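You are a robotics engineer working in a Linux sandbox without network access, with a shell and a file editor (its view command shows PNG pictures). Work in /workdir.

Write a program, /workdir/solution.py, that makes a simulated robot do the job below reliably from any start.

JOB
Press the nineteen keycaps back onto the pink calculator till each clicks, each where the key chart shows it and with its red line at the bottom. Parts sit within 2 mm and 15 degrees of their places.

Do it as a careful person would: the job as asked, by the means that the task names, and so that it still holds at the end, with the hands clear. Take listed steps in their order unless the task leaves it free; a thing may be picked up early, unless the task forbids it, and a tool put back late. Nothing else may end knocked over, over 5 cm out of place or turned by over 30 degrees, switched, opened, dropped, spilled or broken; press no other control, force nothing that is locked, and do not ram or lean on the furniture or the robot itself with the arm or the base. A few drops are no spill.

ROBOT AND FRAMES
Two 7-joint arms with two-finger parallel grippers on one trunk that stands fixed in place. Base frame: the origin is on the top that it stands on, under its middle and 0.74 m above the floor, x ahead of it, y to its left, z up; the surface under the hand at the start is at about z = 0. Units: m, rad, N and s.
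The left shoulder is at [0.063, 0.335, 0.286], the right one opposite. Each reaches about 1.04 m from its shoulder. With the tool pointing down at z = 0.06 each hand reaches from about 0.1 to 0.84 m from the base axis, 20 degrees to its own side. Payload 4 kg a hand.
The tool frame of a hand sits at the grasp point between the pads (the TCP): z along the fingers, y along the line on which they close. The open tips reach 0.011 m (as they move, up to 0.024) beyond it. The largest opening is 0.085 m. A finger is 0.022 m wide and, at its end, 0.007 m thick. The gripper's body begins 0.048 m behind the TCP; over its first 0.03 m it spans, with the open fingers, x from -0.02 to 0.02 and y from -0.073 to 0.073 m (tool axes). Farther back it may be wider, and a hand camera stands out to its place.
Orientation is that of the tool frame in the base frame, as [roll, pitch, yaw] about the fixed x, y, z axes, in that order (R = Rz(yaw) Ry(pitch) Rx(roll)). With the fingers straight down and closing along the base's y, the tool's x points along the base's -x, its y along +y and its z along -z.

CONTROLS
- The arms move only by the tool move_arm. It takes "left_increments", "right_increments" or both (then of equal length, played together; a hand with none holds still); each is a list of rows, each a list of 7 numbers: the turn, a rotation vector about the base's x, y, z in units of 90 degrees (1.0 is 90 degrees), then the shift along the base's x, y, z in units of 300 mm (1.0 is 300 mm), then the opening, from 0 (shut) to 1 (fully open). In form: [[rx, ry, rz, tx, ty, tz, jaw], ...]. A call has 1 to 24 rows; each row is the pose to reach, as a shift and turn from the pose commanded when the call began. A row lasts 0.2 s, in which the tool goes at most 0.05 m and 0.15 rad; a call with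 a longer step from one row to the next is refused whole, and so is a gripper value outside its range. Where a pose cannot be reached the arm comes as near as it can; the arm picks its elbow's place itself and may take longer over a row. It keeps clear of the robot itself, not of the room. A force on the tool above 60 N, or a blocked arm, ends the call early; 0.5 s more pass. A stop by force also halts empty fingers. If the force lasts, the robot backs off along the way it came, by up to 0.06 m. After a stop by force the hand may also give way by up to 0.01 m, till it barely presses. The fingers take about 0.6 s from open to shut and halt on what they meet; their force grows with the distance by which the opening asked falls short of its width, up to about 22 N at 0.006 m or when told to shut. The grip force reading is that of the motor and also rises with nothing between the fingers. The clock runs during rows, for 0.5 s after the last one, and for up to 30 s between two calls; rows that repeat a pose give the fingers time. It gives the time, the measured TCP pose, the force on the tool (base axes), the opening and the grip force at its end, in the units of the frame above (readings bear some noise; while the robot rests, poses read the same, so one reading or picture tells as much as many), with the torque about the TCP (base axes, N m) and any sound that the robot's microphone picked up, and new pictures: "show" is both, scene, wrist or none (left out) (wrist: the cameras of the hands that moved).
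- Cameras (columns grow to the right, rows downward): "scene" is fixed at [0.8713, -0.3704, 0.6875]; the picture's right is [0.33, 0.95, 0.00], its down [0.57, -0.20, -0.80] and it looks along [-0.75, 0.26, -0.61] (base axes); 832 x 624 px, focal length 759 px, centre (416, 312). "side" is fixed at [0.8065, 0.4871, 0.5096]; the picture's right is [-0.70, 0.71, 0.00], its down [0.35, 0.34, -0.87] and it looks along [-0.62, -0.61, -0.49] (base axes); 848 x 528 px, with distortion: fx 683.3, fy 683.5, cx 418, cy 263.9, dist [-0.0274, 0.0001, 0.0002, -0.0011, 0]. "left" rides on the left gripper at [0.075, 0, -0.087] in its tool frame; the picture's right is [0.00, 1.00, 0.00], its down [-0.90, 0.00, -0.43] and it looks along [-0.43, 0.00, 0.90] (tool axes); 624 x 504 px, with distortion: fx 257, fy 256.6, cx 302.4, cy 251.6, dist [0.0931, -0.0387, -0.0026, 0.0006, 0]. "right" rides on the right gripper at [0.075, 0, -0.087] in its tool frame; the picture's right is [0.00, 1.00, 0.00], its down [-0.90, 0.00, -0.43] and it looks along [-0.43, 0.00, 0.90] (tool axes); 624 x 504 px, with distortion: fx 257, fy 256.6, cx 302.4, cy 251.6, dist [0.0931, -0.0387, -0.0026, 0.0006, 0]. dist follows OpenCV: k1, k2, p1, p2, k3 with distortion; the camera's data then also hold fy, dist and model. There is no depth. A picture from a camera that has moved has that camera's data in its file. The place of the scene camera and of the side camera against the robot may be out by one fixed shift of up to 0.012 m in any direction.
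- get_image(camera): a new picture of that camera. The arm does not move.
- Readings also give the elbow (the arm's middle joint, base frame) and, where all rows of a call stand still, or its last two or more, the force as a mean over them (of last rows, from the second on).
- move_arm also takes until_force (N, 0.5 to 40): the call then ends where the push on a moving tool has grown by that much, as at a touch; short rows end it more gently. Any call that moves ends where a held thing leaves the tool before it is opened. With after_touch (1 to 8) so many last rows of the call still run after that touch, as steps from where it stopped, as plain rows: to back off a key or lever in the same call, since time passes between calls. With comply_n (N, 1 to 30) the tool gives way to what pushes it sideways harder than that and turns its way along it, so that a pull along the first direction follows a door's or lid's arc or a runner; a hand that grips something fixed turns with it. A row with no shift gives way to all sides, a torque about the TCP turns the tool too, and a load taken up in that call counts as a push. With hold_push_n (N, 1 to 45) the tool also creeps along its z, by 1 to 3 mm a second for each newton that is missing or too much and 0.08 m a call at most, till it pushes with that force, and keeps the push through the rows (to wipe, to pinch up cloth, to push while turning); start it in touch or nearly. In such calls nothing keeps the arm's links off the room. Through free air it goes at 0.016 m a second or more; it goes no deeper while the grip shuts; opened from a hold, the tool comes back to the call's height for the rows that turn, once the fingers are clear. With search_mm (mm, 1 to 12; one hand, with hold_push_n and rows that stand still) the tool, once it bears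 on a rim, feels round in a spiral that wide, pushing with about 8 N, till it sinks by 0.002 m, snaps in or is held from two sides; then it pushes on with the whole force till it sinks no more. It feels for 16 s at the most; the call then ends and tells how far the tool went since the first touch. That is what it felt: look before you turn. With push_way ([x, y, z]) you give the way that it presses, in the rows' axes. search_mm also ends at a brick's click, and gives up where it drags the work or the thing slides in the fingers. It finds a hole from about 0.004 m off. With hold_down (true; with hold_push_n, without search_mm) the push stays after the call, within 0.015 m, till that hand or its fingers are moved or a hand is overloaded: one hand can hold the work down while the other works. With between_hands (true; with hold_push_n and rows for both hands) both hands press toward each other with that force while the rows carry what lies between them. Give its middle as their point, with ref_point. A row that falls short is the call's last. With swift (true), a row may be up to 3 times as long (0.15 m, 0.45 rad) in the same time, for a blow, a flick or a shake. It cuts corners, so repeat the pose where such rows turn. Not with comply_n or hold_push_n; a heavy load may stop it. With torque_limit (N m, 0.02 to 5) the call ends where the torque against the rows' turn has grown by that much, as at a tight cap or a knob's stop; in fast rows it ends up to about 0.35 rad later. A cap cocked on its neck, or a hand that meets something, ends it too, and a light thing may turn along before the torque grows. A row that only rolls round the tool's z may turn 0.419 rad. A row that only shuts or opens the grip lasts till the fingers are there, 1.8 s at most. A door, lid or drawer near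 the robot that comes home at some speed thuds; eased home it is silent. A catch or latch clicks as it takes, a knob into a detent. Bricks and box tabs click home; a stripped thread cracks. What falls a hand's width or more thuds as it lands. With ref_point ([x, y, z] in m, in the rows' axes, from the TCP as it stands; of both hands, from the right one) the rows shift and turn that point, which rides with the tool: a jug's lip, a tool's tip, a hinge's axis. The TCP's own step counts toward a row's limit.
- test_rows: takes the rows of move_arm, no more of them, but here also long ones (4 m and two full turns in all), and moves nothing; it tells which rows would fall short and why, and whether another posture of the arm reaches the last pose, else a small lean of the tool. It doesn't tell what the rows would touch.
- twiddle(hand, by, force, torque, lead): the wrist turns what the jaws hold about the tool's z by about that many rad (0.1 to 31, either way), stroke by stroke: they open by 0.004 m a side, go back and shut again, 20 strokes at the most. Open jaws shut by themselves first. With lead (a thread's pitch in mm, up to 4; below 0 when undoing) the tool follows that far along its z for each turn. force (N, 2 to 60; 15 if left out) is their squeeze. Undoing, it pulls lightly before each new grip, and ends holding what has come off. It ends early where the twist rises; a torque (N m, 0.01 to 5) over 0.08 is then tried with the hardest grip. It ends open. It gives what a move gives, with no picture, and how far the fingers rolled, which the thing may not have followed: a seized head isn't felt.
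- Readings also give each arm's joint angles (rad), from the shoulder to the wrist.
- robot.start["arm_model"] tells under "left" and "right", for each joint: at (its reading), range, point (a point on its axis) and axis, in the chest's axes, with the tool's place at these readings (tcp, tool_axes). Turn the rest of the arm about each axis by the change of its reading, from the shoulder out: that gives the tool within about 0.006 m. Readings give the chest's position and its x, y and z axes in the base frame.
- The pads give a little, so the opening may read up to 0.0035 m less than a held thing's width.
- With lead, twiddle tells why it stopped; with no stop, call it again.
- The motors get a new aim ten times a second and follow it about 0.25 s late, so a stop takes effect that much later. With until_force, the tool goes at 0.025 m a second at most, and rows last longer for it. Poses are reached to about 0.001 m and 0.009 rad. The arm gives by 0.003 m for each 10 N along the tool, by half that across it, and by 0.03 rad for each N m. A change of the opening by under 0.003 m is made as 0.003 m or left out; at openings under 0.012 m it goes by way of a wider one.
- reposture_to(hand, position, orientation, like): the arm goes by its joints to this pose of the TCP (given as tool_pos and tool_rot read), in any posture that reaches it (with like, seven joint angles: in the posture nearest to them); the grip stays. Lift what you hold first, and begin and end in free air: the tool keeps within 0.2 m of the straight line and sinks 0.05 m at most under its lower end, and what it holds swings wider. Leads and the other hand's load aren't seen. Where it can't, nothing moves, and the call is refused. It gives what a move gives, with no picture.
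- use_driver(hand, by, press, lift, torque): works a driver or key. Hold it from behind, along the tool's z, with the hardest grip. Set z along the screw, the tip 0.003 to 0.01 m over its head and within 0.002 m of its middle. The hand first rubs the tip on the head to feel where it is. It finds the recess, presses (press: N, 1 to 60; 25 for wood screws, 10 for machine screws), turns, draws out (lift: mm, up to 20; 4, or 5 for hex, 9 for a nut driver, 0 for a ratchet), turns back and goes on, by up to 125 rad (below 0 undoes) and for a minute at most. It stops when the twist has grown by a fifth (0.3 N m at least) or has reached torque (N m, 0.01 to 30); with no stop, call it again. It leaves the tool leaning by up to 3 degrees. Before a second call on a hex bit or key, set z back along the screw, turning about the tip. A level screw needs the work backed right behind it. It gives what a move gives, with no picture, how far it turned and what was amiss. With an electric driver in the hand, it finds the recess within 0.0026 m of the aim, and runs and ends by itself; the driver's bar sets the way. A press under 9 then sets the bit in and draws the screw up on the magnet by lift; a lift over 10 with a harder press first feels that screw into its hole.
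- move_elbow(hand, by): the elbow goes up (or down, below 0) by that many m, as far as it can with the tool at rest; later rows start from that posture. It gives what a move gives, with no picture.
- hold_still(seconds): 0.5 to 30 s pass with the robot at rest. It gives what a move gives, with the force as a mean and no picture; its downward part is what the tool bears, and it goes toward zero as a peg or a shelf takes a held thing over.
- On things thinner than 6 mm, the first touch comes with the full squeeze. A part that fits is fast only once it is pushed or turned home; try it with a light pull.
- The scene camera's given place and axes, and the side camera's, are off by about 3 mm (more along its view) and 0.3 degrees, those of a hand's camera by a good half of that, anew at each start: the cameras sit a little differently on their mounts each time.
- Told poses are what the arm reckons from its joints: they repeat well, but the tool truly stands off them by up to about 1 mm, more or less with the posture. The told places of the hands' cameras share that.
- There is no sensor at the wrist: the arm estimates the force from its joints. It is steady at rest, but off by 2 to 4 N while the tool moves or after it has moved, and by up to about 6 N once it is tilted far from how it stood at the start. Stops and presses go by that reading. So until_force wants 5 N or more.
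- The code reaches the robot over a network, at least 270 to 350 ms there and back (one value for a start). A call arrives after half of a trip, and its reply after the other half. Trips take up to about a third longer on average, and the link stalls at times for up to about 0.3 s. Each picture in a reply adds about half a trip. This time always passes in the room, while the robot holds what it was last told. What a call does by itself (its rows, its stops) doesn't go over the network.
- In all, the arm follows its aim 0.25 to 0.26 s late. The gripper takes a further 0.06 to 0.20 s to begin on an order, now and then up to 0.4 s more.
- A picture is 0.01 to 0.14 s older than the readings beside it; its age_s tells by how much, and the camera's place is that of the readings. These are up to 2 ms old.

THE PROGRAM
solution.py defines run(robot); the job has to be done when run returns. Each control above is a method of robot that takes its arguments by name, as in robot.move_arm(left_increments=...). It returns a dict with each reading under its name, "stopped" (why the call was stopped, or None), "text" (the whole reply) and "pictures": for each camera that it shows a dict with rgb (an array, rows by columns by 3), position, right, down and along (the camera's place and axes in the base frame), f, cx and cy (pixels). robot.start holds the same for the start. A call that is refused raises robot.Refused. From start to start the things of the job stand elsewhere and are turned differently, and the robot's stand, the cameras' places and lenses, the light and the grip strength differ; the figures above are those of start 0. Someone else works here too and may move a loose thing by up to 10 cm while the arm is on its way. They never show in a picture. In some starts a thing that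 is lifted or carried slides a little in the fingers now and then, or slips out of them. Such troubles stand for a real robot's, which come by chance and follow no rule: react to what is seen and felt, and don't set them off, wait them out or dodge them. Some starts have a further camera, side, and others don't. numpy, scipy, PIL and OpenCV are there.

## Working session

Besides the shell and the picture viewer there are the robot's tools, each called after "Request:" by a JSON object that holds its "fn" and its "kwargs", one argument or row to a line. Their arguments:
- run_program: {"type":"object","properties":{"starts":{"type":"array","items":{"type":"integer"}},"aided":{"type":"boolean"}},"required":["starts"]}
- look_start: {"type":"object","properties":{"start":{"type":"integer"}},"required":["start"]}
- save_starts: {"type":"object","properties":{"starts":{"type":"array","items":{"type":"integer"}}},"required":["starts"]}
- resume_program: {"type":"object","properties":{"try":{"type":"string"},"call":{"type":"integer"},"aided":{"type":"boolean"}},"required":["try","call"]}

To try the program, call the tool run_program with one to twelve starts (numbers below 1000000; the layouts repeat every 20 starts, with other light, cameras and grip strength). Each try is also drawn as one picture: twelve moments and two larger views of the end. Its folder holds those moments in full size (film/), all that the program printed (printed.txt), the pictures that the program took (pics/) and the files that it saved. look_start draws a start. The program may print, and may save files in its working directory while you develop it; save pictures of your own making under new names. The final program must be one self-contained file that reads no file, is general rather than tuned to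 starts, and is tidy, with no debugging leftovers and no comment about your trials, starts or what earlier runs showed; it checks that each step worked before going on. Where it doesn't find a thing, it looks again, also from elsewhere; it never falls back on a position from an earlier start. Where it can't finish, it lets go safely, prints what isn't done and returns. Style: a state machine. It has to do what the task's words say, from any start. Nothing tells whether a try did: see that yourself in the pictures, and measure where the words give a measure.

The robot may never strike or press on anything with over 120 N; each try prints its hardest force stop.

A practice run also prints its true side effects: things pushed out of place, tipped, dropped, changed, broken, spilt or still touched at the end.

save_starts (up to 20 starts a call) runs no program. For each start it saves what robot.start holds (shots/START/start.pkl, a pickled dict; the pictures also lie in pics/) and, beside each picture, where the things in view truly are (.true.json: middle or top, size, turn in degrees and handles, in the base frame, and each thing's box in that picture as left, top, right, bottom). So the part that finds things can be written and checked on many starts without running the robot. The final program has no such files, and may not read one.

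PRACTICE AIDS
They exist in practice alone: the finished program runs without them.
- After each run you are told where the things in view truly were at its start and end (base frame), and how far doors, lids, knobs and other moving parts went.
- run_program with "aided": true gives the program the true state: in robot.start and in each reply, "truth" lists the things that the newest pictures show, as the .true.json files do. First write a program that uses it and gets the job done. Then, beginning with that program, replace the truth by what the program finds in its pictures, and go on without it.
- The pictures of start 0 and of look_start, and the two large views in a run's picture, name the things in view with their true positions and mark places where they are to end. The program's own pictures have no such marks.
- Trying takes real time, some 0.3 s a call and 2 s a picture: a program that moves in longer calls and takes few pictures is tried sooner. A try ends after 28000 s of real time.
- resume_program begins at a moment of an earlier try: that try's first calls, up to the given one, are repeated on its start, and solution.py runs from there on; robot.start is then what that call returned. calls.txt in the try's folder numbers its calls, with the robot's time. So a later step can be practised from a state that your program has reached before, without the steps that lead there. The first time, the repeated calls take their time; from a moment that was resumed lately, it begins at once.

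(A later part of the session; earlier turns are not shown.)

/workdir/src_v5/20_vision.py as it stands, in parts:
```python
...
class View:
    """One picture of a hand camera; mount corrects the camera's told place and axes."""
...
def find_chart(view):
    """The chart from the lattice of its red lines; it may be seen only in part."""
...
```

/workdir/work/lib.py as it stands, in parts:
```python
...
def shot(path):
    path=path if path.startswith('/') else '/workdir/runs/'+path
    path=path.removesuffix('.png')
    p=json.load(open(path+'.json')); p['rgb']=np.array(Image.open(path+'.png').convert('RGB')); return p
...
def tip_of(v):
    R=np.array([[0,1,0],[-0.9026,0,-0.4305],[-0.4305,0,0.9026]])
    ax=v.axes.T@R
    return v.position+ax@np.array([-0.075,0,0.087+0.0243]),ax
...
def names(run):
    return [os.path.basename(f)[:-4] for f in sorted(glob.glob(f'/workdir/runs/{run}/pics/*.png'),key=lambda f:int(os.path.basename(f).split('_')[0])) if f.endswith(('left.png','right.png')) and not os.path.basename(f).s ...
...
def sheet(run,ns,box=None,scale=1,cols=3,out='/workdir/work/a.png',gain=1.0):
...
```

Request:
{"fn": "run_program", "kwargs": {
  "starts": [45,23,34,41,42,43,44,46]
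}}

```text
start 45: the program ran to its end; ended at 108 s after 57 calls; force stops 0; side effects: none; picture: runs/024_start45/film.png
truly, at the start (base frame, m): desk calculator middle [0.274, -0.133, 0.018], turned -91.0 degrees; keycap middle [0.217, -0.257, 0.006], turned -175.0 degrees; keycap middle [0.296, 0.006, 0.006], turned -143.0 degrees; keycap middle [0.214, 0.048, 0.006], turned -115.0 degrees; keycap middle [0.304, -0.248, 0.006], turned -85.0 degrees; keycap middle [0.222, 0.109, 0.006], turned -103.0 degrees; keycap middle [0.219, 0.005, 0.006], turned -167.0 degrees; keycap middle [0.338, 0.184, 0.006], turned -24.0 degrees; keycap middle [0.348, -0.252, 0.006], turned -55.0 degrees; keycap middle [0.344, 0.017, 0.006], turned -166.0 degrees; keycap middle [0.33, 0.106, 0.006], turned -79.0 degrees; keycap middle [0.269, 0.052, 0.006], turned -61.0 degrees; keycap middle [0.219, -0.32, 0.006], turned -28.0 degrees; keycap middle [0.213, 0.17, 0.006], turned 4.0 degrees; keycap middle [0.336, -0.405, 0.006], turned 99.0 degrees; keycap middle [0.258, -0.246, 0.006], turned 7.0 degrees
truly, at the end (base frame, m): desk calculator middle [0.274, -0.133, 0.018], turned -91.0 degrees; keycap middle [0.217, -0.257, 0.006], turned -175.0 degrees; keycap middle [0.296, 0.006, 0.006], turned -143.0 degrees; keycap middle [0.214, 0.048, 0.006], turned -115.0 degrees; keycap middle [0.304, -0.248, 0.006], turned -85.0 degrees; keycap middle [0.222, 0.109, 0.006], turned -103.0 degrees; keycap middle [0.219, 0.005, 0.006], turned -167.0 degrees; keycap middle [0.338, 0.184, 0.006], turned -24.0 degrees; keycap middle [0.348, -0.252, 0.006], turned -55.0 degrees; keycap middle [0.344, 0.017, 0.006], turned -166.0 degrees; keycap middle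 [0.33, 0.106, 0.006], turned -79.0 degrees; keycap middle [0.269, 0.052, 0.006], turned -61.0 degrees; keycap middle [0.219, -0.32, 0.006], turned -28.0 degrees; keycap middle [0.213, 0.17, 0.006], turned 4.0 degrees; keycap middle [0.336, -0.405, 0.006], turned 99.0 degrees; keycap middle [0.258, -0.246, 0.006], turned 7.0 degrees
The key chart was not found.
Not done: row 1, key 1.
Not done: row 1, key 2.
Not done: row 1, key 3.
Not done: row 1, key 4.
Not done: row 1, key 5.
Not done: row 2, key 1.
Not done: row 2, key 2.
Not done: row 2, key 3.
Not done: row 2, key 4.
Not done: row 2, key 5.
Not done: row 3, key 1.
Not done: row 3, key 2.
Not done: row 3, key 3.
Not done: row 3, key 4.
Not done: row 3, key 5.
Not done: row 4, key 1.
Not done: row 4, key 2.
Not done: row 4, key 3.
Not done: row 4, key 4.
Not done: row 4, key 5.

start 23: the program ran to its end; ended at 714 s after 430 calls; force stops 0; side effects: none; picture: runs/024_start23/film.png
truly, at the start (base frame, m): desk calculator middle [0.23, 0.03, 0.018], turned -90.0 degrees; keycap middle [0.175, -0.079, 0.006], turned -100.0 degrees; keycap middle [0.234, 0.148, 0.006], turned -113.0 degrees; keycap middle [0.266, 0.244, 0.006], turned -79.0 degrees; keycap middle [0.286, -0.094, 0.006], turned 175.0 degrees; keycap middle [0.247, 0.286, 0.006], turned -88.0 degrees; keycap middle [0.172, 0.169, 0.006], turned -116.0 degrees; keycap middle [0.193, 0.405, 0.006], turned -59.0 degrees; keycap middle [0.18, -0.125, 0.006], turned -69.0 degrees; keycap middle [0.285, 0.133, 0.006], turned -71.0 degrees; keycap middle [0.29, 0.184, 0.006], turned -12.0 degrees; keycap middle [0.182, 0.244, 0.006], turned -87.0 degrees; keycap middle [0.188, -0.174, 0.006], turned -20.0 degrees;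 keycap middle [0.286, 0.377, 0.006], turned 115.0 degrees; keycap middle [0.306, -0.195, 0.006], turned -63.0 degrees; keycap middle [0.223, -0.098, 0.006], turned -120.0 degrees
truly, at the end (base frame, m): desk calculator middle [0.23, 0.031, 0.018], turned -90.0 degrees; keycap middle [0.249, 0.057, 0.026], turned -90.0 degrees; keycap middle [0.249, 0.03, 0.026], turned -89.0 degrees; keycap middle [0.249, 0.003, 0.026], turned -90.0 degrees; keycap middle [0.249, -0.024, 0.026], turned -90.0 degrees; keycap middle [0.222, 0.085, 0.026], turned -91.0 degrees; keycap middle [0.222, 0.058, 0.026], turned -90.0 degrees; keycap middle [0.222, 0.031, 0.026], turned -89.0 degrees; keycap middle [0.222, 0.004, 0.026], turned -91.0 degrees; keycap middle [0.222, -0.023, 0.026], turned -92.0 degrees; keycap middle [0.195, 0.085, 0.026], turned -91.0 degrees; keycap middle [0.195, 0.058, 0.026], turned -92.0 degrees; keycap middle [0.195, 0.031, 0.026], turned -91.0 degrees; keycap middle [0.195, 0.004, 0.026], turned -90.0 degrees; keycap middle [0.195, -0.023, 0.026], turned -91.0 degrees; keycap middle [0.168, 0.085, 0.026], turned -91.0 degrees
All caps have clicked home and match the chart.

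start 34: the program ran to its end; ended at 635 s after 392 calls; force stops 0; side effects: none; picture: runs/024_start34/film.png
truly, at the start (base frame, m): desk calculator middle [0.225, 0.025, 0.018], turned -97.0 degrees; keycap middle [0.182, -0.098, 0.006], turned -102.0 degrees; keycap middle [0.228, 0.154, 0.006], turned -127.0 degrees; keycap middle [0.179, 0.208, 0.006], turned -70.0 degrees; keycap middle [0.27, -0.094, 0.006], turned -96.0 degrees; keycap middle [0.18, 0.266, 0.006], turned -106.0 degrees; keycap middle [0.179, 0.14, 0.006], turned -124.0 degrees; keycap middle [0.301, 0.342, 0.006], turned -34.0 degrees; keycap middle [0.176, -0.145, 0.006], turned -126.0 degrees; keycap middle [0.272, 0.164, 0.006], turned -59.0 degrees; keycap middle [0.325, 0.216, 0.006], turned -67.0 degrees; keycap middle [0.22, 0.204, 0.006], turned -72.0 degrees; keycap middle [0.158, -0.23, 0.006], turned -137.0 degrees; keycap middle [0.236, 0.273, 0.006], turned 128.0 degrees; keycap middle [0.269, -0.233, 0.006], turned -176.0 degrees; keycap middle [0.225, -0.092, 0.006], turned -107.0 degrees
truly, at the end (base frame, m): desk calculator middle [0.222, 0.024, 0.018], turned -97.0 degrees; keycap middle [0.244, 0.048, 0.026], turned -97.0 degrees; keycap middle [0.241, 0.022, 0.026], turned -97.0 degrees; keycap middle [0.238, -0.005, 0.026], turned -98.0 degrees; keycap middle [0.234, -0.032, 0.026], turned -97.0 degrees; keycap middle [0.221, 0.079, 0.026], turned -97.0 degrees; keycap middle [0.217, 0.052, 0.026], turned -99.0 degrees; keycap middle [0.214, 0.025, 0.026], turned -96.0 degrees; keycap middle [0.211, -0.002, 0.026], turned -98.0 degrees; keycap middle [0.208, -0.029, 0.026], turned -99.0 degrees; keycap middle [0.194, 0.082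, 0.026], turned -97.0 degrees; keycap middle [0.191, 0.055, 0.026], turned -98.0 degrees; keycap middle [0.187, 0.028, 0.026], turned -97.0 degrees; keycap middle [0.184, 0.002, 0.026], turned -97.0 degrees; keycap middle [0.181, -0.025, 0.026], turned -97.0 degrees; keycap middle [0.167, 0.085, 0.026], turned -98.0 degrees
All caps have clicked home and match the chart.

start 41: the program ran to its end; ended at 1037 s after 586 calls; force stops 0; side effects: none; picture: runs/024_start41/film.png
truly, at the start (base frame, m): desk calculator middle [0.23, 0.03, 0.018], turned -90.0 degrees; keycap middle [0.162, -0.097, 0.006], turned 173.0 degrees; keycap middle [0.228, 0.15, 0.006], turned -122.0 degrees; keycap middle [0.277, 0.222, 0.006], turned -91.0 degrees; keycap middle [0.283, -0.086, 0.006], turned -140.0 degrees; keycap middle [0.239, 0.294, 0.006], turned 102.0 degrees; keycap middle [0.166, 0.158, 0.006], turned -109.0 degrees; keycap middle [0.198, 0.345, 0.006], turned -44.0 degrees; keycap middle [0.169, -0.168, 0.006], turned -48.0 degrees; keycap middle [0.275, 0.15, 0.006], turned 88.0 degrees; keycap middle [0.316, 0.189, 0.006], turned -90.0 degrees; keycap middle [0.155, 0.231, 0.006], turned -92.0 degrees; keycap middle [0.165, -0.216, 0.006], turned -57.0 degrees; keycap middle [0.232, 0.23, 0.006], turned -86.0 degrees; keycap middle [0.273, -0.183, 0.006], turned 53.0 degrees; keycap middle [0.272, -0.136, 0.006], turned -110.0 degrees
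truly, at the end (base frame, m): desk calculator middle [0.227, 0.033, 0.018], turned -90.0 degrees; keycap middle [0.246, 0.06, 0.026], turned -92.0 degrees; keycap middle [0.246, 0.033, 0.026], turned -89.0 degrees; keycap middle [0.246, 0.006, 0.026], turned -89.0 degrees; keycap middle [0.246, -0.021, 0.026], turned -90.0 degrees; keycap middle [0.219, 0.087, 0.026], turned -89.0 degrees; keycap middle [0.219, 0.06, 0.026], turned -90.0 degrees; keycap middle [0.219, 0.033, 0.026], turned -89.0 degrees; keycap middle [0.219, 0.006, 0.026], turned -91.0 degrees; keycap middle [0.219, -0.021, 0.026], turned -91.0 degrees; keycap middle [0.192, 0.087, 0.026], turned -90.0 degrees; keycap middle [0.192, 0.06, 0.026], turned -90.0 degrees; keycap middle [0.192, 0.033, 0.026], turned -90.0 degrees; keycap middle [0.192, 0.006, 0.026], turned -90.0 degrees; keycap middle [0.192, -0.021, 0.026], turned -91.0 degrees; keycap middle [0.165, 0.087, 0.026], turned -89.0 degrees
All caps have clicked home and match the chart.

start 42: the program ran to its end; ended at 1125 s after 906 calls; force stops 0; side effects: none; picture: runs/024_start42/film.png
truly, at the start (base frame, m): desk calculator middle [0.196, 0.021, 0.018], turned -92.0 degrees; keycap middle [0.163, -0.092, 0.006], turned -106.0 degrees; keycap middle [0.231, 0.128, 0.006], turned -121.0 degrees; keycap middle [0.176, 0.19, 0.006], turned -83.0 degrees; keycap middle [0.287, -0.088, 0.006], turned -89.0 degrees; keycap middle [0.157, 0.255, 0.006], turned -131.0 degrees; keycap middle [0.168, 0.147, 0.006], turned -90.0 degrees; keycap middle [0.157, 0.375, 0.006], turned -65.0 degrees; keycap middle [0.162, -0.154, 0.006], turned 89.0 degrees; keycap middle [0.287, 0.16, 0.006], turned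 -72.0 degrees; keycap middle [0.272, 0.209, 0.006], turned 3.0 degrees; keycap middle [0.213, 0.189, 0.006], turned -87.0 degrees; keycap middle [0.173, -0.208, 0.006], turned -58.0 degrees; keycap middle [0.314, 0.321, 0.006], turned -93.0 degrees; keycap middle [0.295, -0.219, 0.006], turned -113.0 degrees; keycap middle [0.228, -0.091, 0.006], turned -107.0 degrees
truly, at the end (base frame, m): desk calculator middle [0.198, 0.021, 0.018], turned -92.0 degrees; keycap middle [0.218, 0.047, 0.026], turned -92.0 degrees; keycap middle [0.217, 0.02, 0.026], turned -90.0 degrees; keycap middle [0.216, -0.007, 0.026], turned -92.0 degrees; keycap middle [0.215, -0.034, 0.026], turned -94.0 degrees; keycap middle [0.192, 0.075, 0.026], turned -91.0 degrees; keycap middle [0.167, 0.147, 0.006], turned -74.0 degrees; keycap middle [0.19, 0.021, 0.026], turned -92.0 degrees; keycap middle [0.189, -0.006, 0.026], turned -91.0 degrees; keycap middle [0.188, -0.033, 0.026], turned -92.0 degrees; keycap middle [0.165, 0.076, 0.026], turned -92.0 degrees; keycap middle [0.164, 0.049, 0.026], turned -93.0 degrees; keycap middle [0.163, 0.022, 0.026], turned -93.0 degrees; keycap middle [0.162, -0.005, 0.026], turned -93.0 degrees; keycap middle [0.161, -0.032, 0.026], turned -91.0 degrees; keycap middle [0.138, 0.077, 0.026], turned -90.0 degrees
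Not done: row 2, key 2.

start 43: the program ran to its end; ended at 675 s after 400 calls; force stops 0; side effects: none; picture: runs/024_start43/film.png
truly, at the start (base frame, m): desk calculator middle [0.23, 0.03, 0.018], turned -90.0 degrees; keycap middle [0.175, -0.079, 0.006], turned -100.0 degrees; keycap middle [0.234, 0.148, 0.006], turned -113.0 degrees; keycap middle [0.266, 0.244, 0.006], turned -79.0 degrees; keycap middle [0.286, -0.094, 0.006], turned 175.0 degrees; keycap middle [0.247, 0.286, 0.006], turned -88.0 degrees; keycap middle [0.172, 0.169, 0.006], turned -116.0 degrees; keycap middle [0.193, 0.405, 0.006], turned -59.0 degrees; keycap middle [0.18, -0.125, 0.006], turned -69.0 degrees; keycap middle [0.285, 0.133, 0.006], turned -71.0 degrees; keycap middle [0.29, 0.184, 0.006], turned -12.0 degrees; keycap middle [0.182, 0.244, 0.006], turned -87.0 degrees; keycap middle [0.188, -0.174, 0.006], turned -20.0 degrees; keycap middle [0.286, 0.377, 0.006], turned 115.0 degrees; keycap middle [0.306, -0.195, 0.006], turned -63.0 degrees; keycap middle [0.223, -0.098, 0.006], turned -120.0 degrees
truly, at the end (base frame, m): desk calculator middle [0.23, 0.029, 0.018], turned -90.0 degrees; keycap middle [0.248, 0.056, 0.026], turned -90.0 degrees; keycap middle [0.249, 0.029, 0.026], turned -89.0 degrees; keycap middle [0.249, 0.002, 0.026], turned -89.0 degrees; keycap middle [0.249, -0.025, 0.026], turned -89.0 degrees; keycap middle [0.221, 0.083, 0.026], turned -90.0 degrees; keycap middle [0.221, 0.056, 0.026], turned -91.0 degrees; keycap middle [0.222, 0.029, 0.026], turned -90.0 degrees; keycap middle [0.222, 0.002, 0.026], turned -89.0 degrees; keycap middle [0.222, -0.025, 0.026], turned -94.0 degrees; keycap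 middle [0.194, 0.083, 0.026], turned -90.0 degrees; keycap middle [0.194, 0.056, 0.026], turned -88.0 degrees; keycap middle [0.195, 0.029, 0.026], turned -90.0 degrees; keycap middle [0.195, 0.002, 0.026], turned -89.0 degrees; keycap middle [0.195, -0.025, 0.026], turned -89.0 degrees; keycap middle [0.167, 0.082, 0.026], turned -91.0 degrees
All caps have clicked home and match the chart.

start 44: the program ran to its end; ended at 640 s after 390 calls; force stops 0; side effects: none; picture: runs/024_start44/film.png
truly, at the start (base frame, m): desk calculator middle [0.213, 0.029, 0.018], turned -91.0 degrees; keycap middle [0.175, -0.097, 0.006], turned -99.0 degrees; keycap middle [0.27, 0.184, 0.006], turned -133.0 degrees; keycap middle [0.177, 0.25, 0.006], turned -98.0 degrees; keycap middle [0.292, -0.08, 0.006], turned -92.0 degrees; keycap middle [0.236, 0.324, 0.006], turned -157.0 degrees; keycap middle [0.16, 0.157, 0.006], turned -141.0 degrees; keycap middle [0.179, 0.357, 0.006], turned -107.0 degrees; keycap middle [0.177, -0.176, 0.006], turned -54.0 degrees; keycap middle [0.212, 0.148, 0.006], turned 25.0 degrees; keycap middle [0.316, 0.203, 0.006], turned -140.0 degrees; keycap middle [0.201, 0.188, 0.006], turned -79.0 degrees; keycap middle [0.183, -0.221, 0.006], turned 7.0 degrees; keycap middle [0.233, 0.278, 0.006], turned -100.0 degrees; keycap middle [0.329, -0.191, 0.006], turned -119.0 degrees; keycap middle [0.232, -0.083, 0.006], turned 63.0 degrees
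truly, at the end (base frame, m): desk calculator middle [0.211, 0.028, 0.018], turned -92.0 degrees; keycap middle [0.231, 0.054, 0.026], turned -91.0 degrees; keycap middle [0.23, 0.027, 0.026], turned -92.0 degrees; keycap middle [0.229, 0.0, 0.026], turned -94.0 degrees; keycap middle [0.229, -0.026, 0.026], turned -93.0 degrees; keycap middle [0.205, 0.082, 0.026], turned -90.0 degrees; keycap middle [0.204, 0.055, 0.026], turned -91.0 degrees; keycap middle [0.203, 0.028, 0.026], turned -93.0 degrees; keycap middle [0.202, 0.001, 0.026], turned -91.0 degrees; keycap middle [0.202, -0.026, 0.026], turned -91.0 degrees; keycap middle [0.178, 0.083, 0.026], turned -91.0 degrees; keycap middle [0.177, 0.056, 0.026], turned -93.0 degrees; keycap middle [0.176, 0.029, 0.026], turned -92.0 degrees; keycap middle [0.176, 0.002, 0.026], turned -93.0 degrees; keycap middle [0.175, -0.025, 0.026], turned -91.0 degrees; keycap middle [0.151, 0.084, 0.026], turned -90.0 degrees
All caps have clicked home and match the chart.

start 46: the program ran to its end; ended at 595 s after 368 calls; force stops 0; side effects: none; picture: runs/024_start46/film.png
truly, at the start (base frame, m): desk calculator middle [0.28, -0.02, 0.018], turned -90.0 degrees; keycap middle [0.226, -0.151, 0.006], turned -87.0 degrees; keycap middle [0.295, 0.088, 0.006], turned 137.0 degrees; keycap middle [0.239, 0.142, 0.006], turned -91.0 degrees; keycap middle [0.331, -0.145, 0.006], turned 91.0 degrees; keycap middle [0.212, 0.215, 0.006], turned 151.0 degrees; keycap middle [0.208, 0.094, 0.006], turned -109.0 degrees; keycap middle [0.29, 0.305, 0.006], turned -92.0 degrees; keycap middle [0.224, -0.194, 0.006], turned -70.0 degrees; keycap middle [0.368, 0.125, 0.006], turned -83.0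 degrees; keycap middle [0.349, 0.197, 0.006], turned -126.0 degrees; keycap middle [0.278, 0.133, 0.006], turned -106.0 degrees; keycap middle [0.212, -0.263, 0.006], turned 36.0 degrees; keycap middle [0.296, 0.236, 0.006], turned -77.0 degrees; keycap middle [0.379, -0.243, 0.006], turned 165.0 degrees; keycap middle [0.289, -0.139, 0.006], turned -114.0 degrees
truly, at the end (base frame, m): desk calculator middle [0.2, -0.006, 0.018], turned -103.0 degrees; keycap middle [0.224, 0.016, 0.026], turned -103.0 degrees; keycap middle [0.218, -0.01, 0.026], turned -99.0 degrees; keycap middle [0.212, -0.036, 0.026], turned -103.0 degrees; keycap middle [0.206, -0.063, 0.026], turned -102.0 degrees; keycap middle [0.204, 0.049, 0.026], turned -105.0 degrees; keycap middle [0.198, 0.022, 0.026], turned -105.0 degrees; keycap middle [0.192, -0.004, 0.026], turned -102.0 degrees; keycap middle [0.186, -0.03, 0.026], turned -104.0 degrees; keycap middle [0.18, -0.057, 0.026], turned -102.0 degrees; keycap middle [0.177, 0.055, 0.026], turned -103.0 degrees; keycap middle [0.171, 0.028, 0.026], turned -101.0 degrees; keycap middle [0.165, 0.002, 0.026], turned -103.0 degrees; keycap middle [0.16, -0.024, 0.026], turned -103.0 degrees; keycap middle [0.154, -0.051, 0.026], turned -103.0 degrees; keycap middle [0.151, 0.06, 0.026], turned -102.0 degrees
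All caps have clicked home and match the chart.
```

```bash
cd /workdir; cut -c1-150 runs/024_start45/debug.txt | head -30; cd work; cat > t51.py <<'E'
from lib import *
run='024_start45'
for n in names(run):
    v=View(shot(f'{run}/pics/{n}')); c=find_chart(v)
    print(n,(tip_of(v)[0]*1e3).round(),(v.position*1e3).round(),c and (c.origin.round(3),c.whole,round(c.detail)))
E
python3 t51.py
```

```text
   0.0 r get_ready | #0 [ 397.  -485.   295.1] tw0.42 q7 -2.55 ln0.00 op85.2  0 0   
   2.9 r reposture right [-0.58  0.26  0.04  1.4  -0.01  1.48 -2.12] [-0.3 -0.1 -0.4] | #0 [ 407.4 -572.4  329.6] tw1.00 q7 -2.12 ln0.00 op85.2  0 0  
   2.9 r reposture left [-0.59  0.27  0.02  1.39 -0.01  1.49  2.16] [-0.4  0.4  0.1] | #0 [ 407.4 -572.4  329.6] tw1.00 q7 -2.12 ln0.00 op85.2  0 0   
   2.9 r survey | #0 [ 407.4 -572.4  329.6] tw1.00 q7 -2.12 ln0.00 op85.2  0 0   
  35.8 l read_chart | #9 [379.8 300.  249.4] tw0.66 q7 2.46 ln0.00 op30.0  0 0   
006_right [ 419. -350.  250.] [ 355. -389.  361.] None
008_right [ 420. -310.  250.] [ 355. -349.  362.] None
010_right [ 380. -350.  251.] [ 315. -389.  362.] None
015_left [419. -20. 250.] [344. -20. 361.] None
018_left [420.  21. 250.] [345.  21. 361.] None
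020_left [380. -20. 250.] [305. -19. 361.] None
023_left [420. 300. 250.] [356. 262. 362.] None
025_left [419. 340. 250.] [355. 301. 362.] None
028_left [379. 300. 249.] [315. 261. 361.] None
030_left [ 353. -214.  170.] [ 280. -195.  281.] None
037_right [ 338. -361.  171.] [ 285. -414.  282.] None
040_right [286.  53. 170.] [305. -19. 282.] None
042_right [272. 247. 170.] [309. 183. 282.] None
049_left [315. 452. 170.] [296. 380. 281.] None
052_left [216. 150. 170.] [141. 150. 281.] None
054_left [ 213. -164.  171.] [ 141. -144.  282.] None
059_left [242. 495. 170.] [222. 423. 282.] None
061_left [497. 440. 170.] [445. 387. 282.] None
064_left [513. 215. 170.] [440. 196. 281.] None
066_left [515.   1. 170.] [440.   0. 282.] None
069_left [ 507. -172.  170.] [ 442. -210.  281.] None
```

```bash
cd /workdir; python3 work/odd.py 024_start42 70 | cut -c1-165
```

```text
== 024_start42 462
 4.7 r reposture right [-0.58 0.27 0.04 1.39 -0.01 1.48 -2.12] [ 0.1 -0.3 -0.2] | #0 [ 409.1 -572.4 329.8] tw1.00 op85.1 0 0
 4.7 r reposture left [-0.59 0.27 0.02 1.4 -0. 1.48 2.15] [-0.2 0.1 -0.1] | #0 [ 409.1 -572.4 329.8] tw1.00 op85.1 0 0
 199.9 l line_up>set_down | #42 [132.2 -28.9 47.8] tw4.03 op20.1 key 19 D 13 6
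 351.0 r miss 1.1 | #71 [192.6 75.2 27.3] tw1.77 op20.1 key 5 D 9 10
 380.9 r miss 1.1 | #77 [162. -2.3 26.8] tw3.18 op19.5 key 13 D 8 11
 384.3 r miss 0.9 | #78 [162.1 -2.6 26.6] tw3.18 op19.5 key 13 D 8 11
 425.7 r down [ 1.5 0.4 -0.5] | #85 [211.9 188.4 3. ] tw3.42 op30.0 key 11 D 7 13
 455.2 r pick>set_down | #90 [176.7 371.7 47.9] tw1.42 ln-0.50 op20.1 key 7 R 5 14
 473.3 r down [ 1.8 0.3 -0.3] | #93 [179. 189.1 3.2] tw1.79 op29.7 key 7 D 6 14
 486.1 r rests [(0.89, 5.9, -3), (0.46, 2.6, -3)] | #97 [192.7 21.7 48.8] tw1.45 op25.7 key 7 D 5 14
 486.1 r check_seat>examine | #97 [192.7 21.7 48.8] tw1.45 op25.7 key 7 D 5 14
 497.7 r strays 3 [([192.0, 24.0, 28.0], [0.13, 0.42, 0.9], 1.45)] | #100 [213. 9.7 74.7] tw4.60 op29.7 key 7 D 5 14
 497.7 r examine>choose | #100 [213. 9.7 74.7] tw4.60 op29.7 key 7 D 5 14
 497.7 r choose>rescue | #100 [213. 9.7 74.7] tw4.60 op29.7 key None R 5 14
 510.1 r shut 0.0 | #101 [191.6 25.7 35.6] tw3.18 op0.0 key None R 5 14
 512.8 r rescue>choose | #101 [192.1 24.5 65.8] tw3.19 op30.0 key None R 5 14
 512.8 r choose>examine | #101 [192.1 24.5 65.8] tw3.19 op30.0 key None R 5 14
 527.2 r strays 3 [([196.0, 21.0, 27.0], [0.54, -0.14, 0.83], 1.37)] | #104 [167.8 31. 74.9] tw1.59 op30.0 key None R 5 14
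 527.2 r examine>choose | #104 [167.8 31. 74.9] tw1.59 op30.0 key None R 5 14
 527.2 r choose>rescue | #104 [167.8 31. 74.9] tw1.59 op30.0 key None R 5 14
 539.8 r rescue>set_down | #105 [195. 21.3 66.6] tw1.88 op20.1 key None R 5 14
 560.6 r held 7 0.97 [1.6 0.1] 0.8 | #109 [177.1 190.5 3.9] tw2.57 op19.5 key 7 D 5 14
 590.2 r pick>set_down | #113 [ 295.2 -205. 47.6] tw1.28 ln0.25 op19.5 key 14 R 4 15
 708.4 l miss 1.0 | #134 [134.8 -2.5 31.8] tw2.99 op20.1 key 18 S 1 18
 743.7 r carry>set_down | #138 [103.9 217.1 48.5] tw0.60 op19.5 key 6 S 0 19
 757.9 r approach>choose | #139 [104. 217.6 48.4] tw0.60 op24.8 key 6 R 1 19
 757.9 r approach>choose | #139 [104. 217.6 48.4] tw0.60 op24.8 key 6 R 1 19
 757.9 r approach>choose | #139 [104. 217.6 48.4] tw0.60 op24.8 key 6 R 1 19
 757.9 r approach>choose | #139 [104. 217.6 48.4] tw0.60 op24.8 key 6 R 1 19
 757.9 r approach>choose | #139 [104. 217.6 48.4] tw0.60 op24.8 key 6 R 1 19
 757.9 r approach>choose | #139 [104. 217.6 48.4] tw0.60 op24.8 key 6 R 1 19
 757.9 r approach>choose | #139 [104. 217.6 48.4] tw0.60 op24.8 key 6 R 1 19
 757.9 r approach>choose | #139 [104. 217.6 48.4] tw0.60 op24.8 key 6 R 1 19
 778.7 r pick>set_down | #141 [102.6 206. 48.2] tw2.91 ln0.70 op19.5 key 6 R 0 19
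 800.3 r carry | #145 [167.7 148.2 27.2] tw2.57 op19.5 key 6 S 0 19 SHORT
 800.3 r fit True True 1.5 | #145 [167.7 148.2 27.2] tw2.57 op19.5 key 6 S 0 19 SHORT
 800.3 r carry>set_down | #145 [167.7 148.2 27.2] tw2.57 op19.5 key 6 S 0 19 SHORT
 811.8 r set_down>choose | #146 [168.3 148. 32.5] tw2.57 op24.8 key 6 S 1 19 SHORT
 811.8 r approach | #146 [168.3 148. 32.5] tw2.57 op24.8 key 6 S 1 19 SHORT
 811.8 r approach>choose | #146 [168.3 148. 32.5] tw2.57 op24.8 key 6 S 1 19 SHORT
 811.8 r approach | #146 [168.3 148. 32.5] tw2.57 op24.8 key 6 S 1 19 SHORT
 811.8 r approach>choose | #146 [168.3 148. 32.5] tw2.57 op24.8 key 6 S 1 19 SHORT
 811.8 r approach | #146 [168.3 148. 32.5] tw2.57 op24.8 key 6 S 1 19 SHORT
 811.8 r approach>choose | #146 [168.3 148. 32.5] tw2.57 op24.8 key 6 S 1 19 SHORT
 811.8 r approach | #146 [168.3 148. 32.5] tw2.57 op24.8 key 6 S 1 19 SHORT
 811.8 r approach>choose | #146 [168.3 148. 32.5] tw2.57 op24.8 key 6 S 1 19 SHORT
 811.8 r approach | #146 [168.3 148. 32.5] tw2.57 op24.8 key 6 S 1 19 SHORT
 811.8 r approach>choose | #146 [168.3 148. 32.5] tw2.57 op24.8 key 6 S 1 19 SHORT
 811.8 r approach | #146 [168.3 148. 32.5] tw2.57 op24.8 key 6 S 1 19 SHORT
 811.8 r approach>choose | #146 [168.3 148. 32.5] tw2.57 op24.8 key 6 S 1 19 SHORT
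 811.8 r approach | #146 [168.3 148. 32.5] tw2.57 op24.8 key 6 S 1 19 SHORT
 811.8 r approach>choose | #146 [168.3 148. 32.5] tw2.57 op24.8 key 6 S 1 19 SHORT
 811.8 r approach | #146 [168.3 148. 32.5] tw2.57 op24.8 key 6 R 1 19 SHORT
 811.8 r approach>choose | #146 [168.3 148. 32.5] tw2.57 op24.8 key 6 R 1 19 SHORT
 811.8 r approach | #146 [168.3 148. 32.5] tw2.57 op24.8 key 6 R 1 19 SHORT
 811.8 r approach>choose | #146 [168.3 148. 32.5] tw2.57 op24.8 key 6 R 1 19 SHORT
 811.8 r approach | #146 [168.3 148. 32.5] tw2.57 op24.8 key 6 R 1 19 SHORT
 811.8 r approach>choose | #146 [168.3 148. 32.5] tw2.57 op24.8 key 6 R 1 19 SHORT
 811.8 r approach | #146 [168.3 148. 32.5] tw2.57 op24.8 key 6 R 1 19 SHORT
 811.8 r approach>choose | #146 [168.3 148. 32.5] tw2.57 op24.8 key 6 R 1 19 SHORT
 811.8 r approach | #146 [168.3 148. 32.5] tw2.57 op24.8 key 6 R 1 19 SHORT
 811.8 r approach>choose | #146 [168.3 148. 32.5] tw2.57 op24.8 key 6 R 1 19 SHORT
 811.8 r approach | #146 [168.3 148. 32.5] tw2.57 op24.8 key 6 R 1 19 SHORT
 811.8 r approach>choose | #146 [168.3 148. 32.5] tw2.57 op24.8 key 6 R 1 19 SHORT
 811.8 r approach | #146 [168.3 148. 32.5] tw2.57 op24.8 key 6 R 1 19 SHORT
 811.8 r approach>choose | #146 [168.3 148. 32.5] tw2.57 op24.8 key 6 R 1 19 SHORT
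 811.8 r approach | #146 [168.3 148. 32.5] tw2.57 op24.8 key 6 R 1 19 SHORT
 811.8 r approach>choose | #146 [168.3 148. 32.5] tw2.57 op24.8 key 6 R 1 19 SHORT
 811.8 r approach | #146 [168.3 148. 32.5] tw2.57 op24.8 key 6 R 1 19 SHORT
 811.8 r approach>choose | #146 [168.3 148. 32.5] tw2.57 op24.8 key 6 R 1 19 SHORT
```

```bash
cd /workdir; awk '$1>=736 && $1<=830' runs/024_start42/debug.txt | grep -v "approach \|choose " | cut -c1-170 | head -40; grep -n "test" runs/024_start42/debug.txt | cut -c1-140 | awk -F: '{print $2 $3}' | sort | uniq -c | sort -rn | head -8; awk '$1>830' runs/024_start42/debug.txt | grep -v "approach \|choose \|barred" | cut -c1-170 | head -30
```

```text
 736.6 r pick | #137 [102.7 215.1  47.6] tw0.60 q7 -2.59 ln0.00 op29.7 key 6 S 1 19   
 741.1 r down [1.  0.1 0.2] | #137 [102.2 215.6   7.7] tw0.59 q7 -2.61 ln0.00 op29.7 key 6 S 1 19   
 742.4 r shut 19.5 | #138 [103.2 216.5   8.1] tw0.60 q7 -2.60 ln0.00 op19.5 key 6 S 1 19   
 742.4 r held 6 0.97 [-0.2 -0.3] 1.4 | #138 [103.2 216.5   8.1] tw0.60 q7 -2.60 ln0.00 op19.5 key 6 S 0 19   
 743.7 r carry | #138 [103.9 217.1  48.5] tw0.60 q7 -2.59 ln0.00 op19.5 key 6 S 0 19   
 743.7 r fit True True 2.4 | #138 [103.9 217.1  48.5] tw0.60 q7 -2.59 ln0.00 op19.5 key 6 S 0 19   
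 743.7 r barred right [0.19  0.048 0.048] 0.52 0.0020000025365413737 | #138 [103.9 217.1  48.5] tw0.60 q7 -2.59 ln0.00 op19.5 key 6 S 0 19   
 743.7 r set_down | #138 [103.9 217.1  48.5] tw0.60 q7 -2.59 ln0.00 op19.5 key 6 S 0 19   
 743.7 r barred right [0.168 0.145 0.048] 0.74 0.0020000025365413737 | #138 [103.9 217.1  48.5] tw0.60 q7 -2.59 ln0.00 op19.5 key 6 S 0 19   
 743.7 r barred right [0.175 0.187 0.048] 0.73 0.0020000025365413737 | #138 [103.9 217.1  48.5] tw0.60 q7 -2.59 ln0.00 op19.5 key 6 S 0 19   
 743.7 r barred right [0.229 0.127 0.048] 0.87 0.0020000025365413737 | #138 [103.9 217.1  48.5] tw0.60 q7 -2.59 ln0.00 op19.5 key 6 S 0 19   
 743.7 r barred right [0.211 0.188 0.048] 0.8 0.0020000025365413737 | #138 [103.9 217.1  48.5] tw0.60 q7 -2.59 ln0.00 op19.5 key 6 S 0 19   
 743.7 r barred right [0.157 0.252 0.048] 0.68 0.0020000025365413737 | #138 [103.9 217.1  48.5] tw0.60 q7 -2.59 ln0.00 op19.5 key 6 S 0 19   
 743.7 r barred right [0.285 0.158 0.048] 0.95 0.0020000025365413737 | #138 [103.9 217.1  48.5] tw0.60 q7 -2.59 ln0.00 op19.5 key 6 S 0 19   
 743.7 r barred right [0.27  0.207 0.048] 0.89 0.0020000025365413737 | #138 [103.9 217.1  48.5] tw0.60 q7 -2.59 ln0.00 op19.5 key 6 S 0 19   
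 743.7 r barred right [ 0.161 -0.096  0.048] 0.91 0.0020000025365413737 | #138 [103.9 217.1  48.5] tw0.60 q7 -2.59 ln0.00 op19.5 key 6 S 0 19   
 743.7 r barred right [ 0.226 -0.095  0.048] 1.12 0.0020000025365413737 | #138 [103.9 217.1  48.5] tw0.60 q7 -2.59 ln0.00 op19.5 key 6 S 0 19   
 743.7 r barred right [ 0.285 -0.092  0.048] 1.26 0.0020000025365413737 | #138 [103.9 217.1  48.5] tw0.60 q7 -2.59 ln0.00 op19.5 key 6 S 0 19   
 743.7 r barred right [0.334 0.258 0.048] 0.95 0.0020000025365413737 | #138 [103.9 217.1  48.5] tw0.60 q7 -2.59 ln0.00 op19.5 key 6 S 0 19   
 743.7 r barred right [0.313 0.319 0.048] 0.89 0.0020000025365413737 | #138 [103.9 217.1  48.5] tw0.60 q7 -2.59 ln0.00 op19.5 key 6 S 0 19   
 743.7 r barred right [ 0.286 -0.174  0.048] 0.94 0.0020000025365413737 | #138 [103.9 217.1  48.5] tw0.60 q7 -2.59 ln0.00 op19.5 key 6 S 0 19   
 743.7 r barred right [0.099 0.215 0.048] 0.59 0.0020000025365413737 | #138 [103.9 217.1  48.5] tw0.60 q7 -2.59 ln0.00 op19.5 key 6 S 0 19   
 743.7 r barred right [0.103 0.217 0.048] 0.6 0.0020000025365413737 | #138 [103.9 217.1  48.5] tw0.60 q7 -2.59 ln0.00 op19.5 key 6 S 0 19   
 757.9 r barred right [0.108 0.21  0.048] 0.57 -0.25 | #139 [104.  217.6  48.4] tw0.60 q7 -2.59 ln0.00 op24.8 key 6 R 1 19   
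 757.9 r barred right [0.111 0.213 0.048] 1.1 -0.25 | #139 [104.  217.6  48.4] tw0.60 q7 -2.59 ln0.00 op24.8 key 6 R 1 19   
 757.9 r barred right [0.116 0.204 0.048] 0.85 -0.5 | #139 [104.  217.6  48.4] tw0.60 q7 -2.59 ln0.00 op24.8 key 6 R 1 19   
 757.9 r barred right [0.121 0.212 0.048] 1.38 -0.5 | #139 [104.  217.6  48.4] tw0.60 q7 -2.59 ln0.00 op24.8 key 6 R 1 19   
 757.9 r barred right [0.095 0.202 0.048] 2.64 0.5 | #139 [104.  217.6  48.4] tw0.60 q7 -2.59 ln0.00 op24.8 key 6 R 1 19   
 757.9 r barred right [0.1   0.21  0.048] 5.79 -0.25 | #139 [104.  217.6  48.4] tw0.60 q7 -2.59 ln0.00 op24.8 key 6 R 1 19   
 757.9 r barred right [0.103 0.199 0.048] 3.18 0.5 | #139 [104.  217.6  48.4] tw0.60 q7 -2.59 ln0.00 op24.8 key 6 R 1 19   
 757.9 r barred right [0.112 0.201 0.048] 3.72 0.5 | #139 [104.  217.6  48.4] tw0.60 q7 -2.59 ln0.00 op24.8 key 6 R 1 19   
 772.2 r pick | #141 [100.8 204.3  47.9] tw2.91 q7 -2.77 ln0.70 op29.7 key 6 R 1 19   
 776.2 r down [0.9 1.1 0.1] | #141 [107.1 225.2   9.1] tw2.92 q7 -2.68 ln0.70 op29.7 key 6 R 1 19   
 777.7 r shut 19.5 | #141 [108.  225.8   9. ] tw2.92 q7 -2.68 ln0.70 op19.5 key 6 R 1 19   
 778.7 r set_down | #141 [102.6 206.   48.2] tw2.91 q7 -2.66 ln0.70 op19.5 key 6 R 0 19   
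 792.7 r pick | #144 [169.7 148.3  48. ] tw3.10 q7 -2.56 ln0.00 op30.0 key 6 S 1 19   
 797.7 r down [ 0.2  0.  -0.7] | #144 [168.  147.9   6.8] tw2.57 q7 -3.05 ln-0.00 op30.0 key 6 S 1 19   
 799.0 r shut 19.5 | #145 [167.8 148.1   7.2] tw2.57 q7 -3.05 ln-0.00 op19.5 key 6 S 1 19   
 799.0 r held 6 0.98 [-0.3  0.1] 0.3 | #145 [167.8 148.1   7.2] tw2.57 q7 -3.05 ln-0.00 op19.5 key 6 S 0 19   
 800.3 r carry | #145 [167.7 148.2  27.2] tw2.57 q7 -3.06 ln-0.00 op19.5 key 6 S 0 19  SHORT 
     53    0.0 - test row 1 the arm would meet the robot's body; short by 0.015 m and 0.0 rad; another posture of the arm reaches t |
     15    0.0 - test row 3 the arm would meet the other arm; short by 0.026 m and 0.0 rad; another posture of the arm reaches the  |
     13    0.0 - test row 1 the arm would meet the robot's body; short by 0.021 m and 0.0 rad; another posture of the arm reaches t |
      4    0.0 - test row 3 the arm would meet the other arm; short by 0.028 m and 0.0 rad; another posture of the arm reaches the  |
      3    0.0 - test row 1 the arm would meet the robot's body; short by 0.042 m and 0.0 rad; another posture of the arm reaches t |
      2    0.0 - test row 3 the arm would meet the other arm; short by 0.077 m and 0.0 rad; another posture of the arm reaches the  |
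      2    0.0 - test row 1 the arm would meet the robot's body; short by 0.043 m and 0.0 rad; another posture of the arm reaches t |
      1    0.0 - test row 9 the arm would meet the other arm; short by 0.026 m and 0.122 rad; no clear posture reaches the last pos |
```

```bash
cd /workdir/work; python3 - <<'E'
from lib import *
sheet('024_start45',['006_right','010_right','037_right'],cols=3)
E
```

```text
(no output)
```

View /workdir/work/a.png

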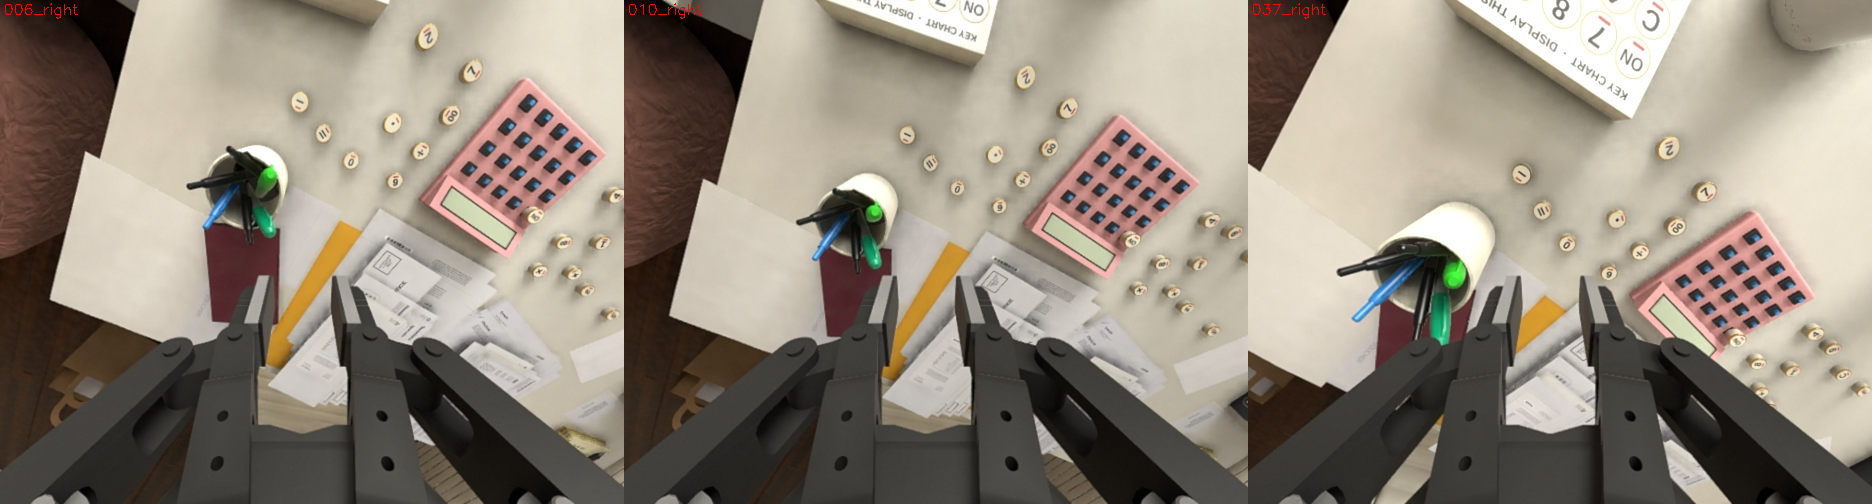

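```bash
cd /workdir; ls runs/024_start42; awk '$2>=730 && $2<=816' runs/024_start42/calls.txt | grep -v test_rows | cut -c1-150 | head -30; tail -3 runs/024_start42/debug.txt | cut -c1-150;  awk '$1>812' runs/024_start42/debug.txt | grep -v " test " | cut -c1-150 | awk '{print $1,$2,$3}' | uniq -c | head -20
```

```text
calls.txt
debug.txt
film
film.png
pics
printed.txt
solution.py
428 734.1 s move_arm
429 736.6 s move_arm
430 737.9 s move_arm
431 741.1 s move_arm
432 742.4 s move_arm
433 743.7 s move_arm
450 753.4 s move_arm
451 754.9 s move_arm
452 756.5 s move_arm
453 757.9 s move_arm
463 766.5 s move_arm
465 772.2 s move_arm
466 773.5 s move_arm
467 776.2 s move_arm
468 777.7 s move_arm
469 778.7 s move_arm
471 780.8 s move_arm
472 783.9 s move_arm
473 785.4 s move_arm
474 787.1 s move_arm
475 788.5 s move_arm
477 792.7 s move_arm
478 795.2 s move_arm
479 797.7 s move_arm
480 799.0 s move_arm
481 800.3 s move_arm
496 807.5 s move_arm
497 809.0 s move_arm
498 810.7 s move_arm
499 811.8 s move_arm
1121.6 r choose | #146 [168.3 148.1  32.9] tw2.57 q7 -3.06 ln-0.00 op29.7 key 6 R 1 19  SHORT 
   0.0 - test row 1: the arm would meet the robot's body; short by 0.015 m and 0.0 rad; another posture of the arm reaches t |
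   0.0 - test row 1: the arm would meet the robot's body; short by 0.015 m and 0.0 rad; another posture of the arm reaches t |
      1 839.6 r choose
      1 839.6 r approach
      1 839.6 r barred
      1 839.6 r choose
      1 839.6 r approach
      1 841.8 r choose
      1 841.8 r approach
      1 843.5 r choose
      1 843.5 r approach
      1 845.1 r choose
      1 845.1 r approach
      1 846.8 r choose
      1 846.8 r approach
      1 846.8 r barred
      1 846.8 r choose
      1 846.8 r approach
      1 850.8 r barred
      1 850.8 r choose
      1 850.8 r approach
      1 850.8 r barred
```

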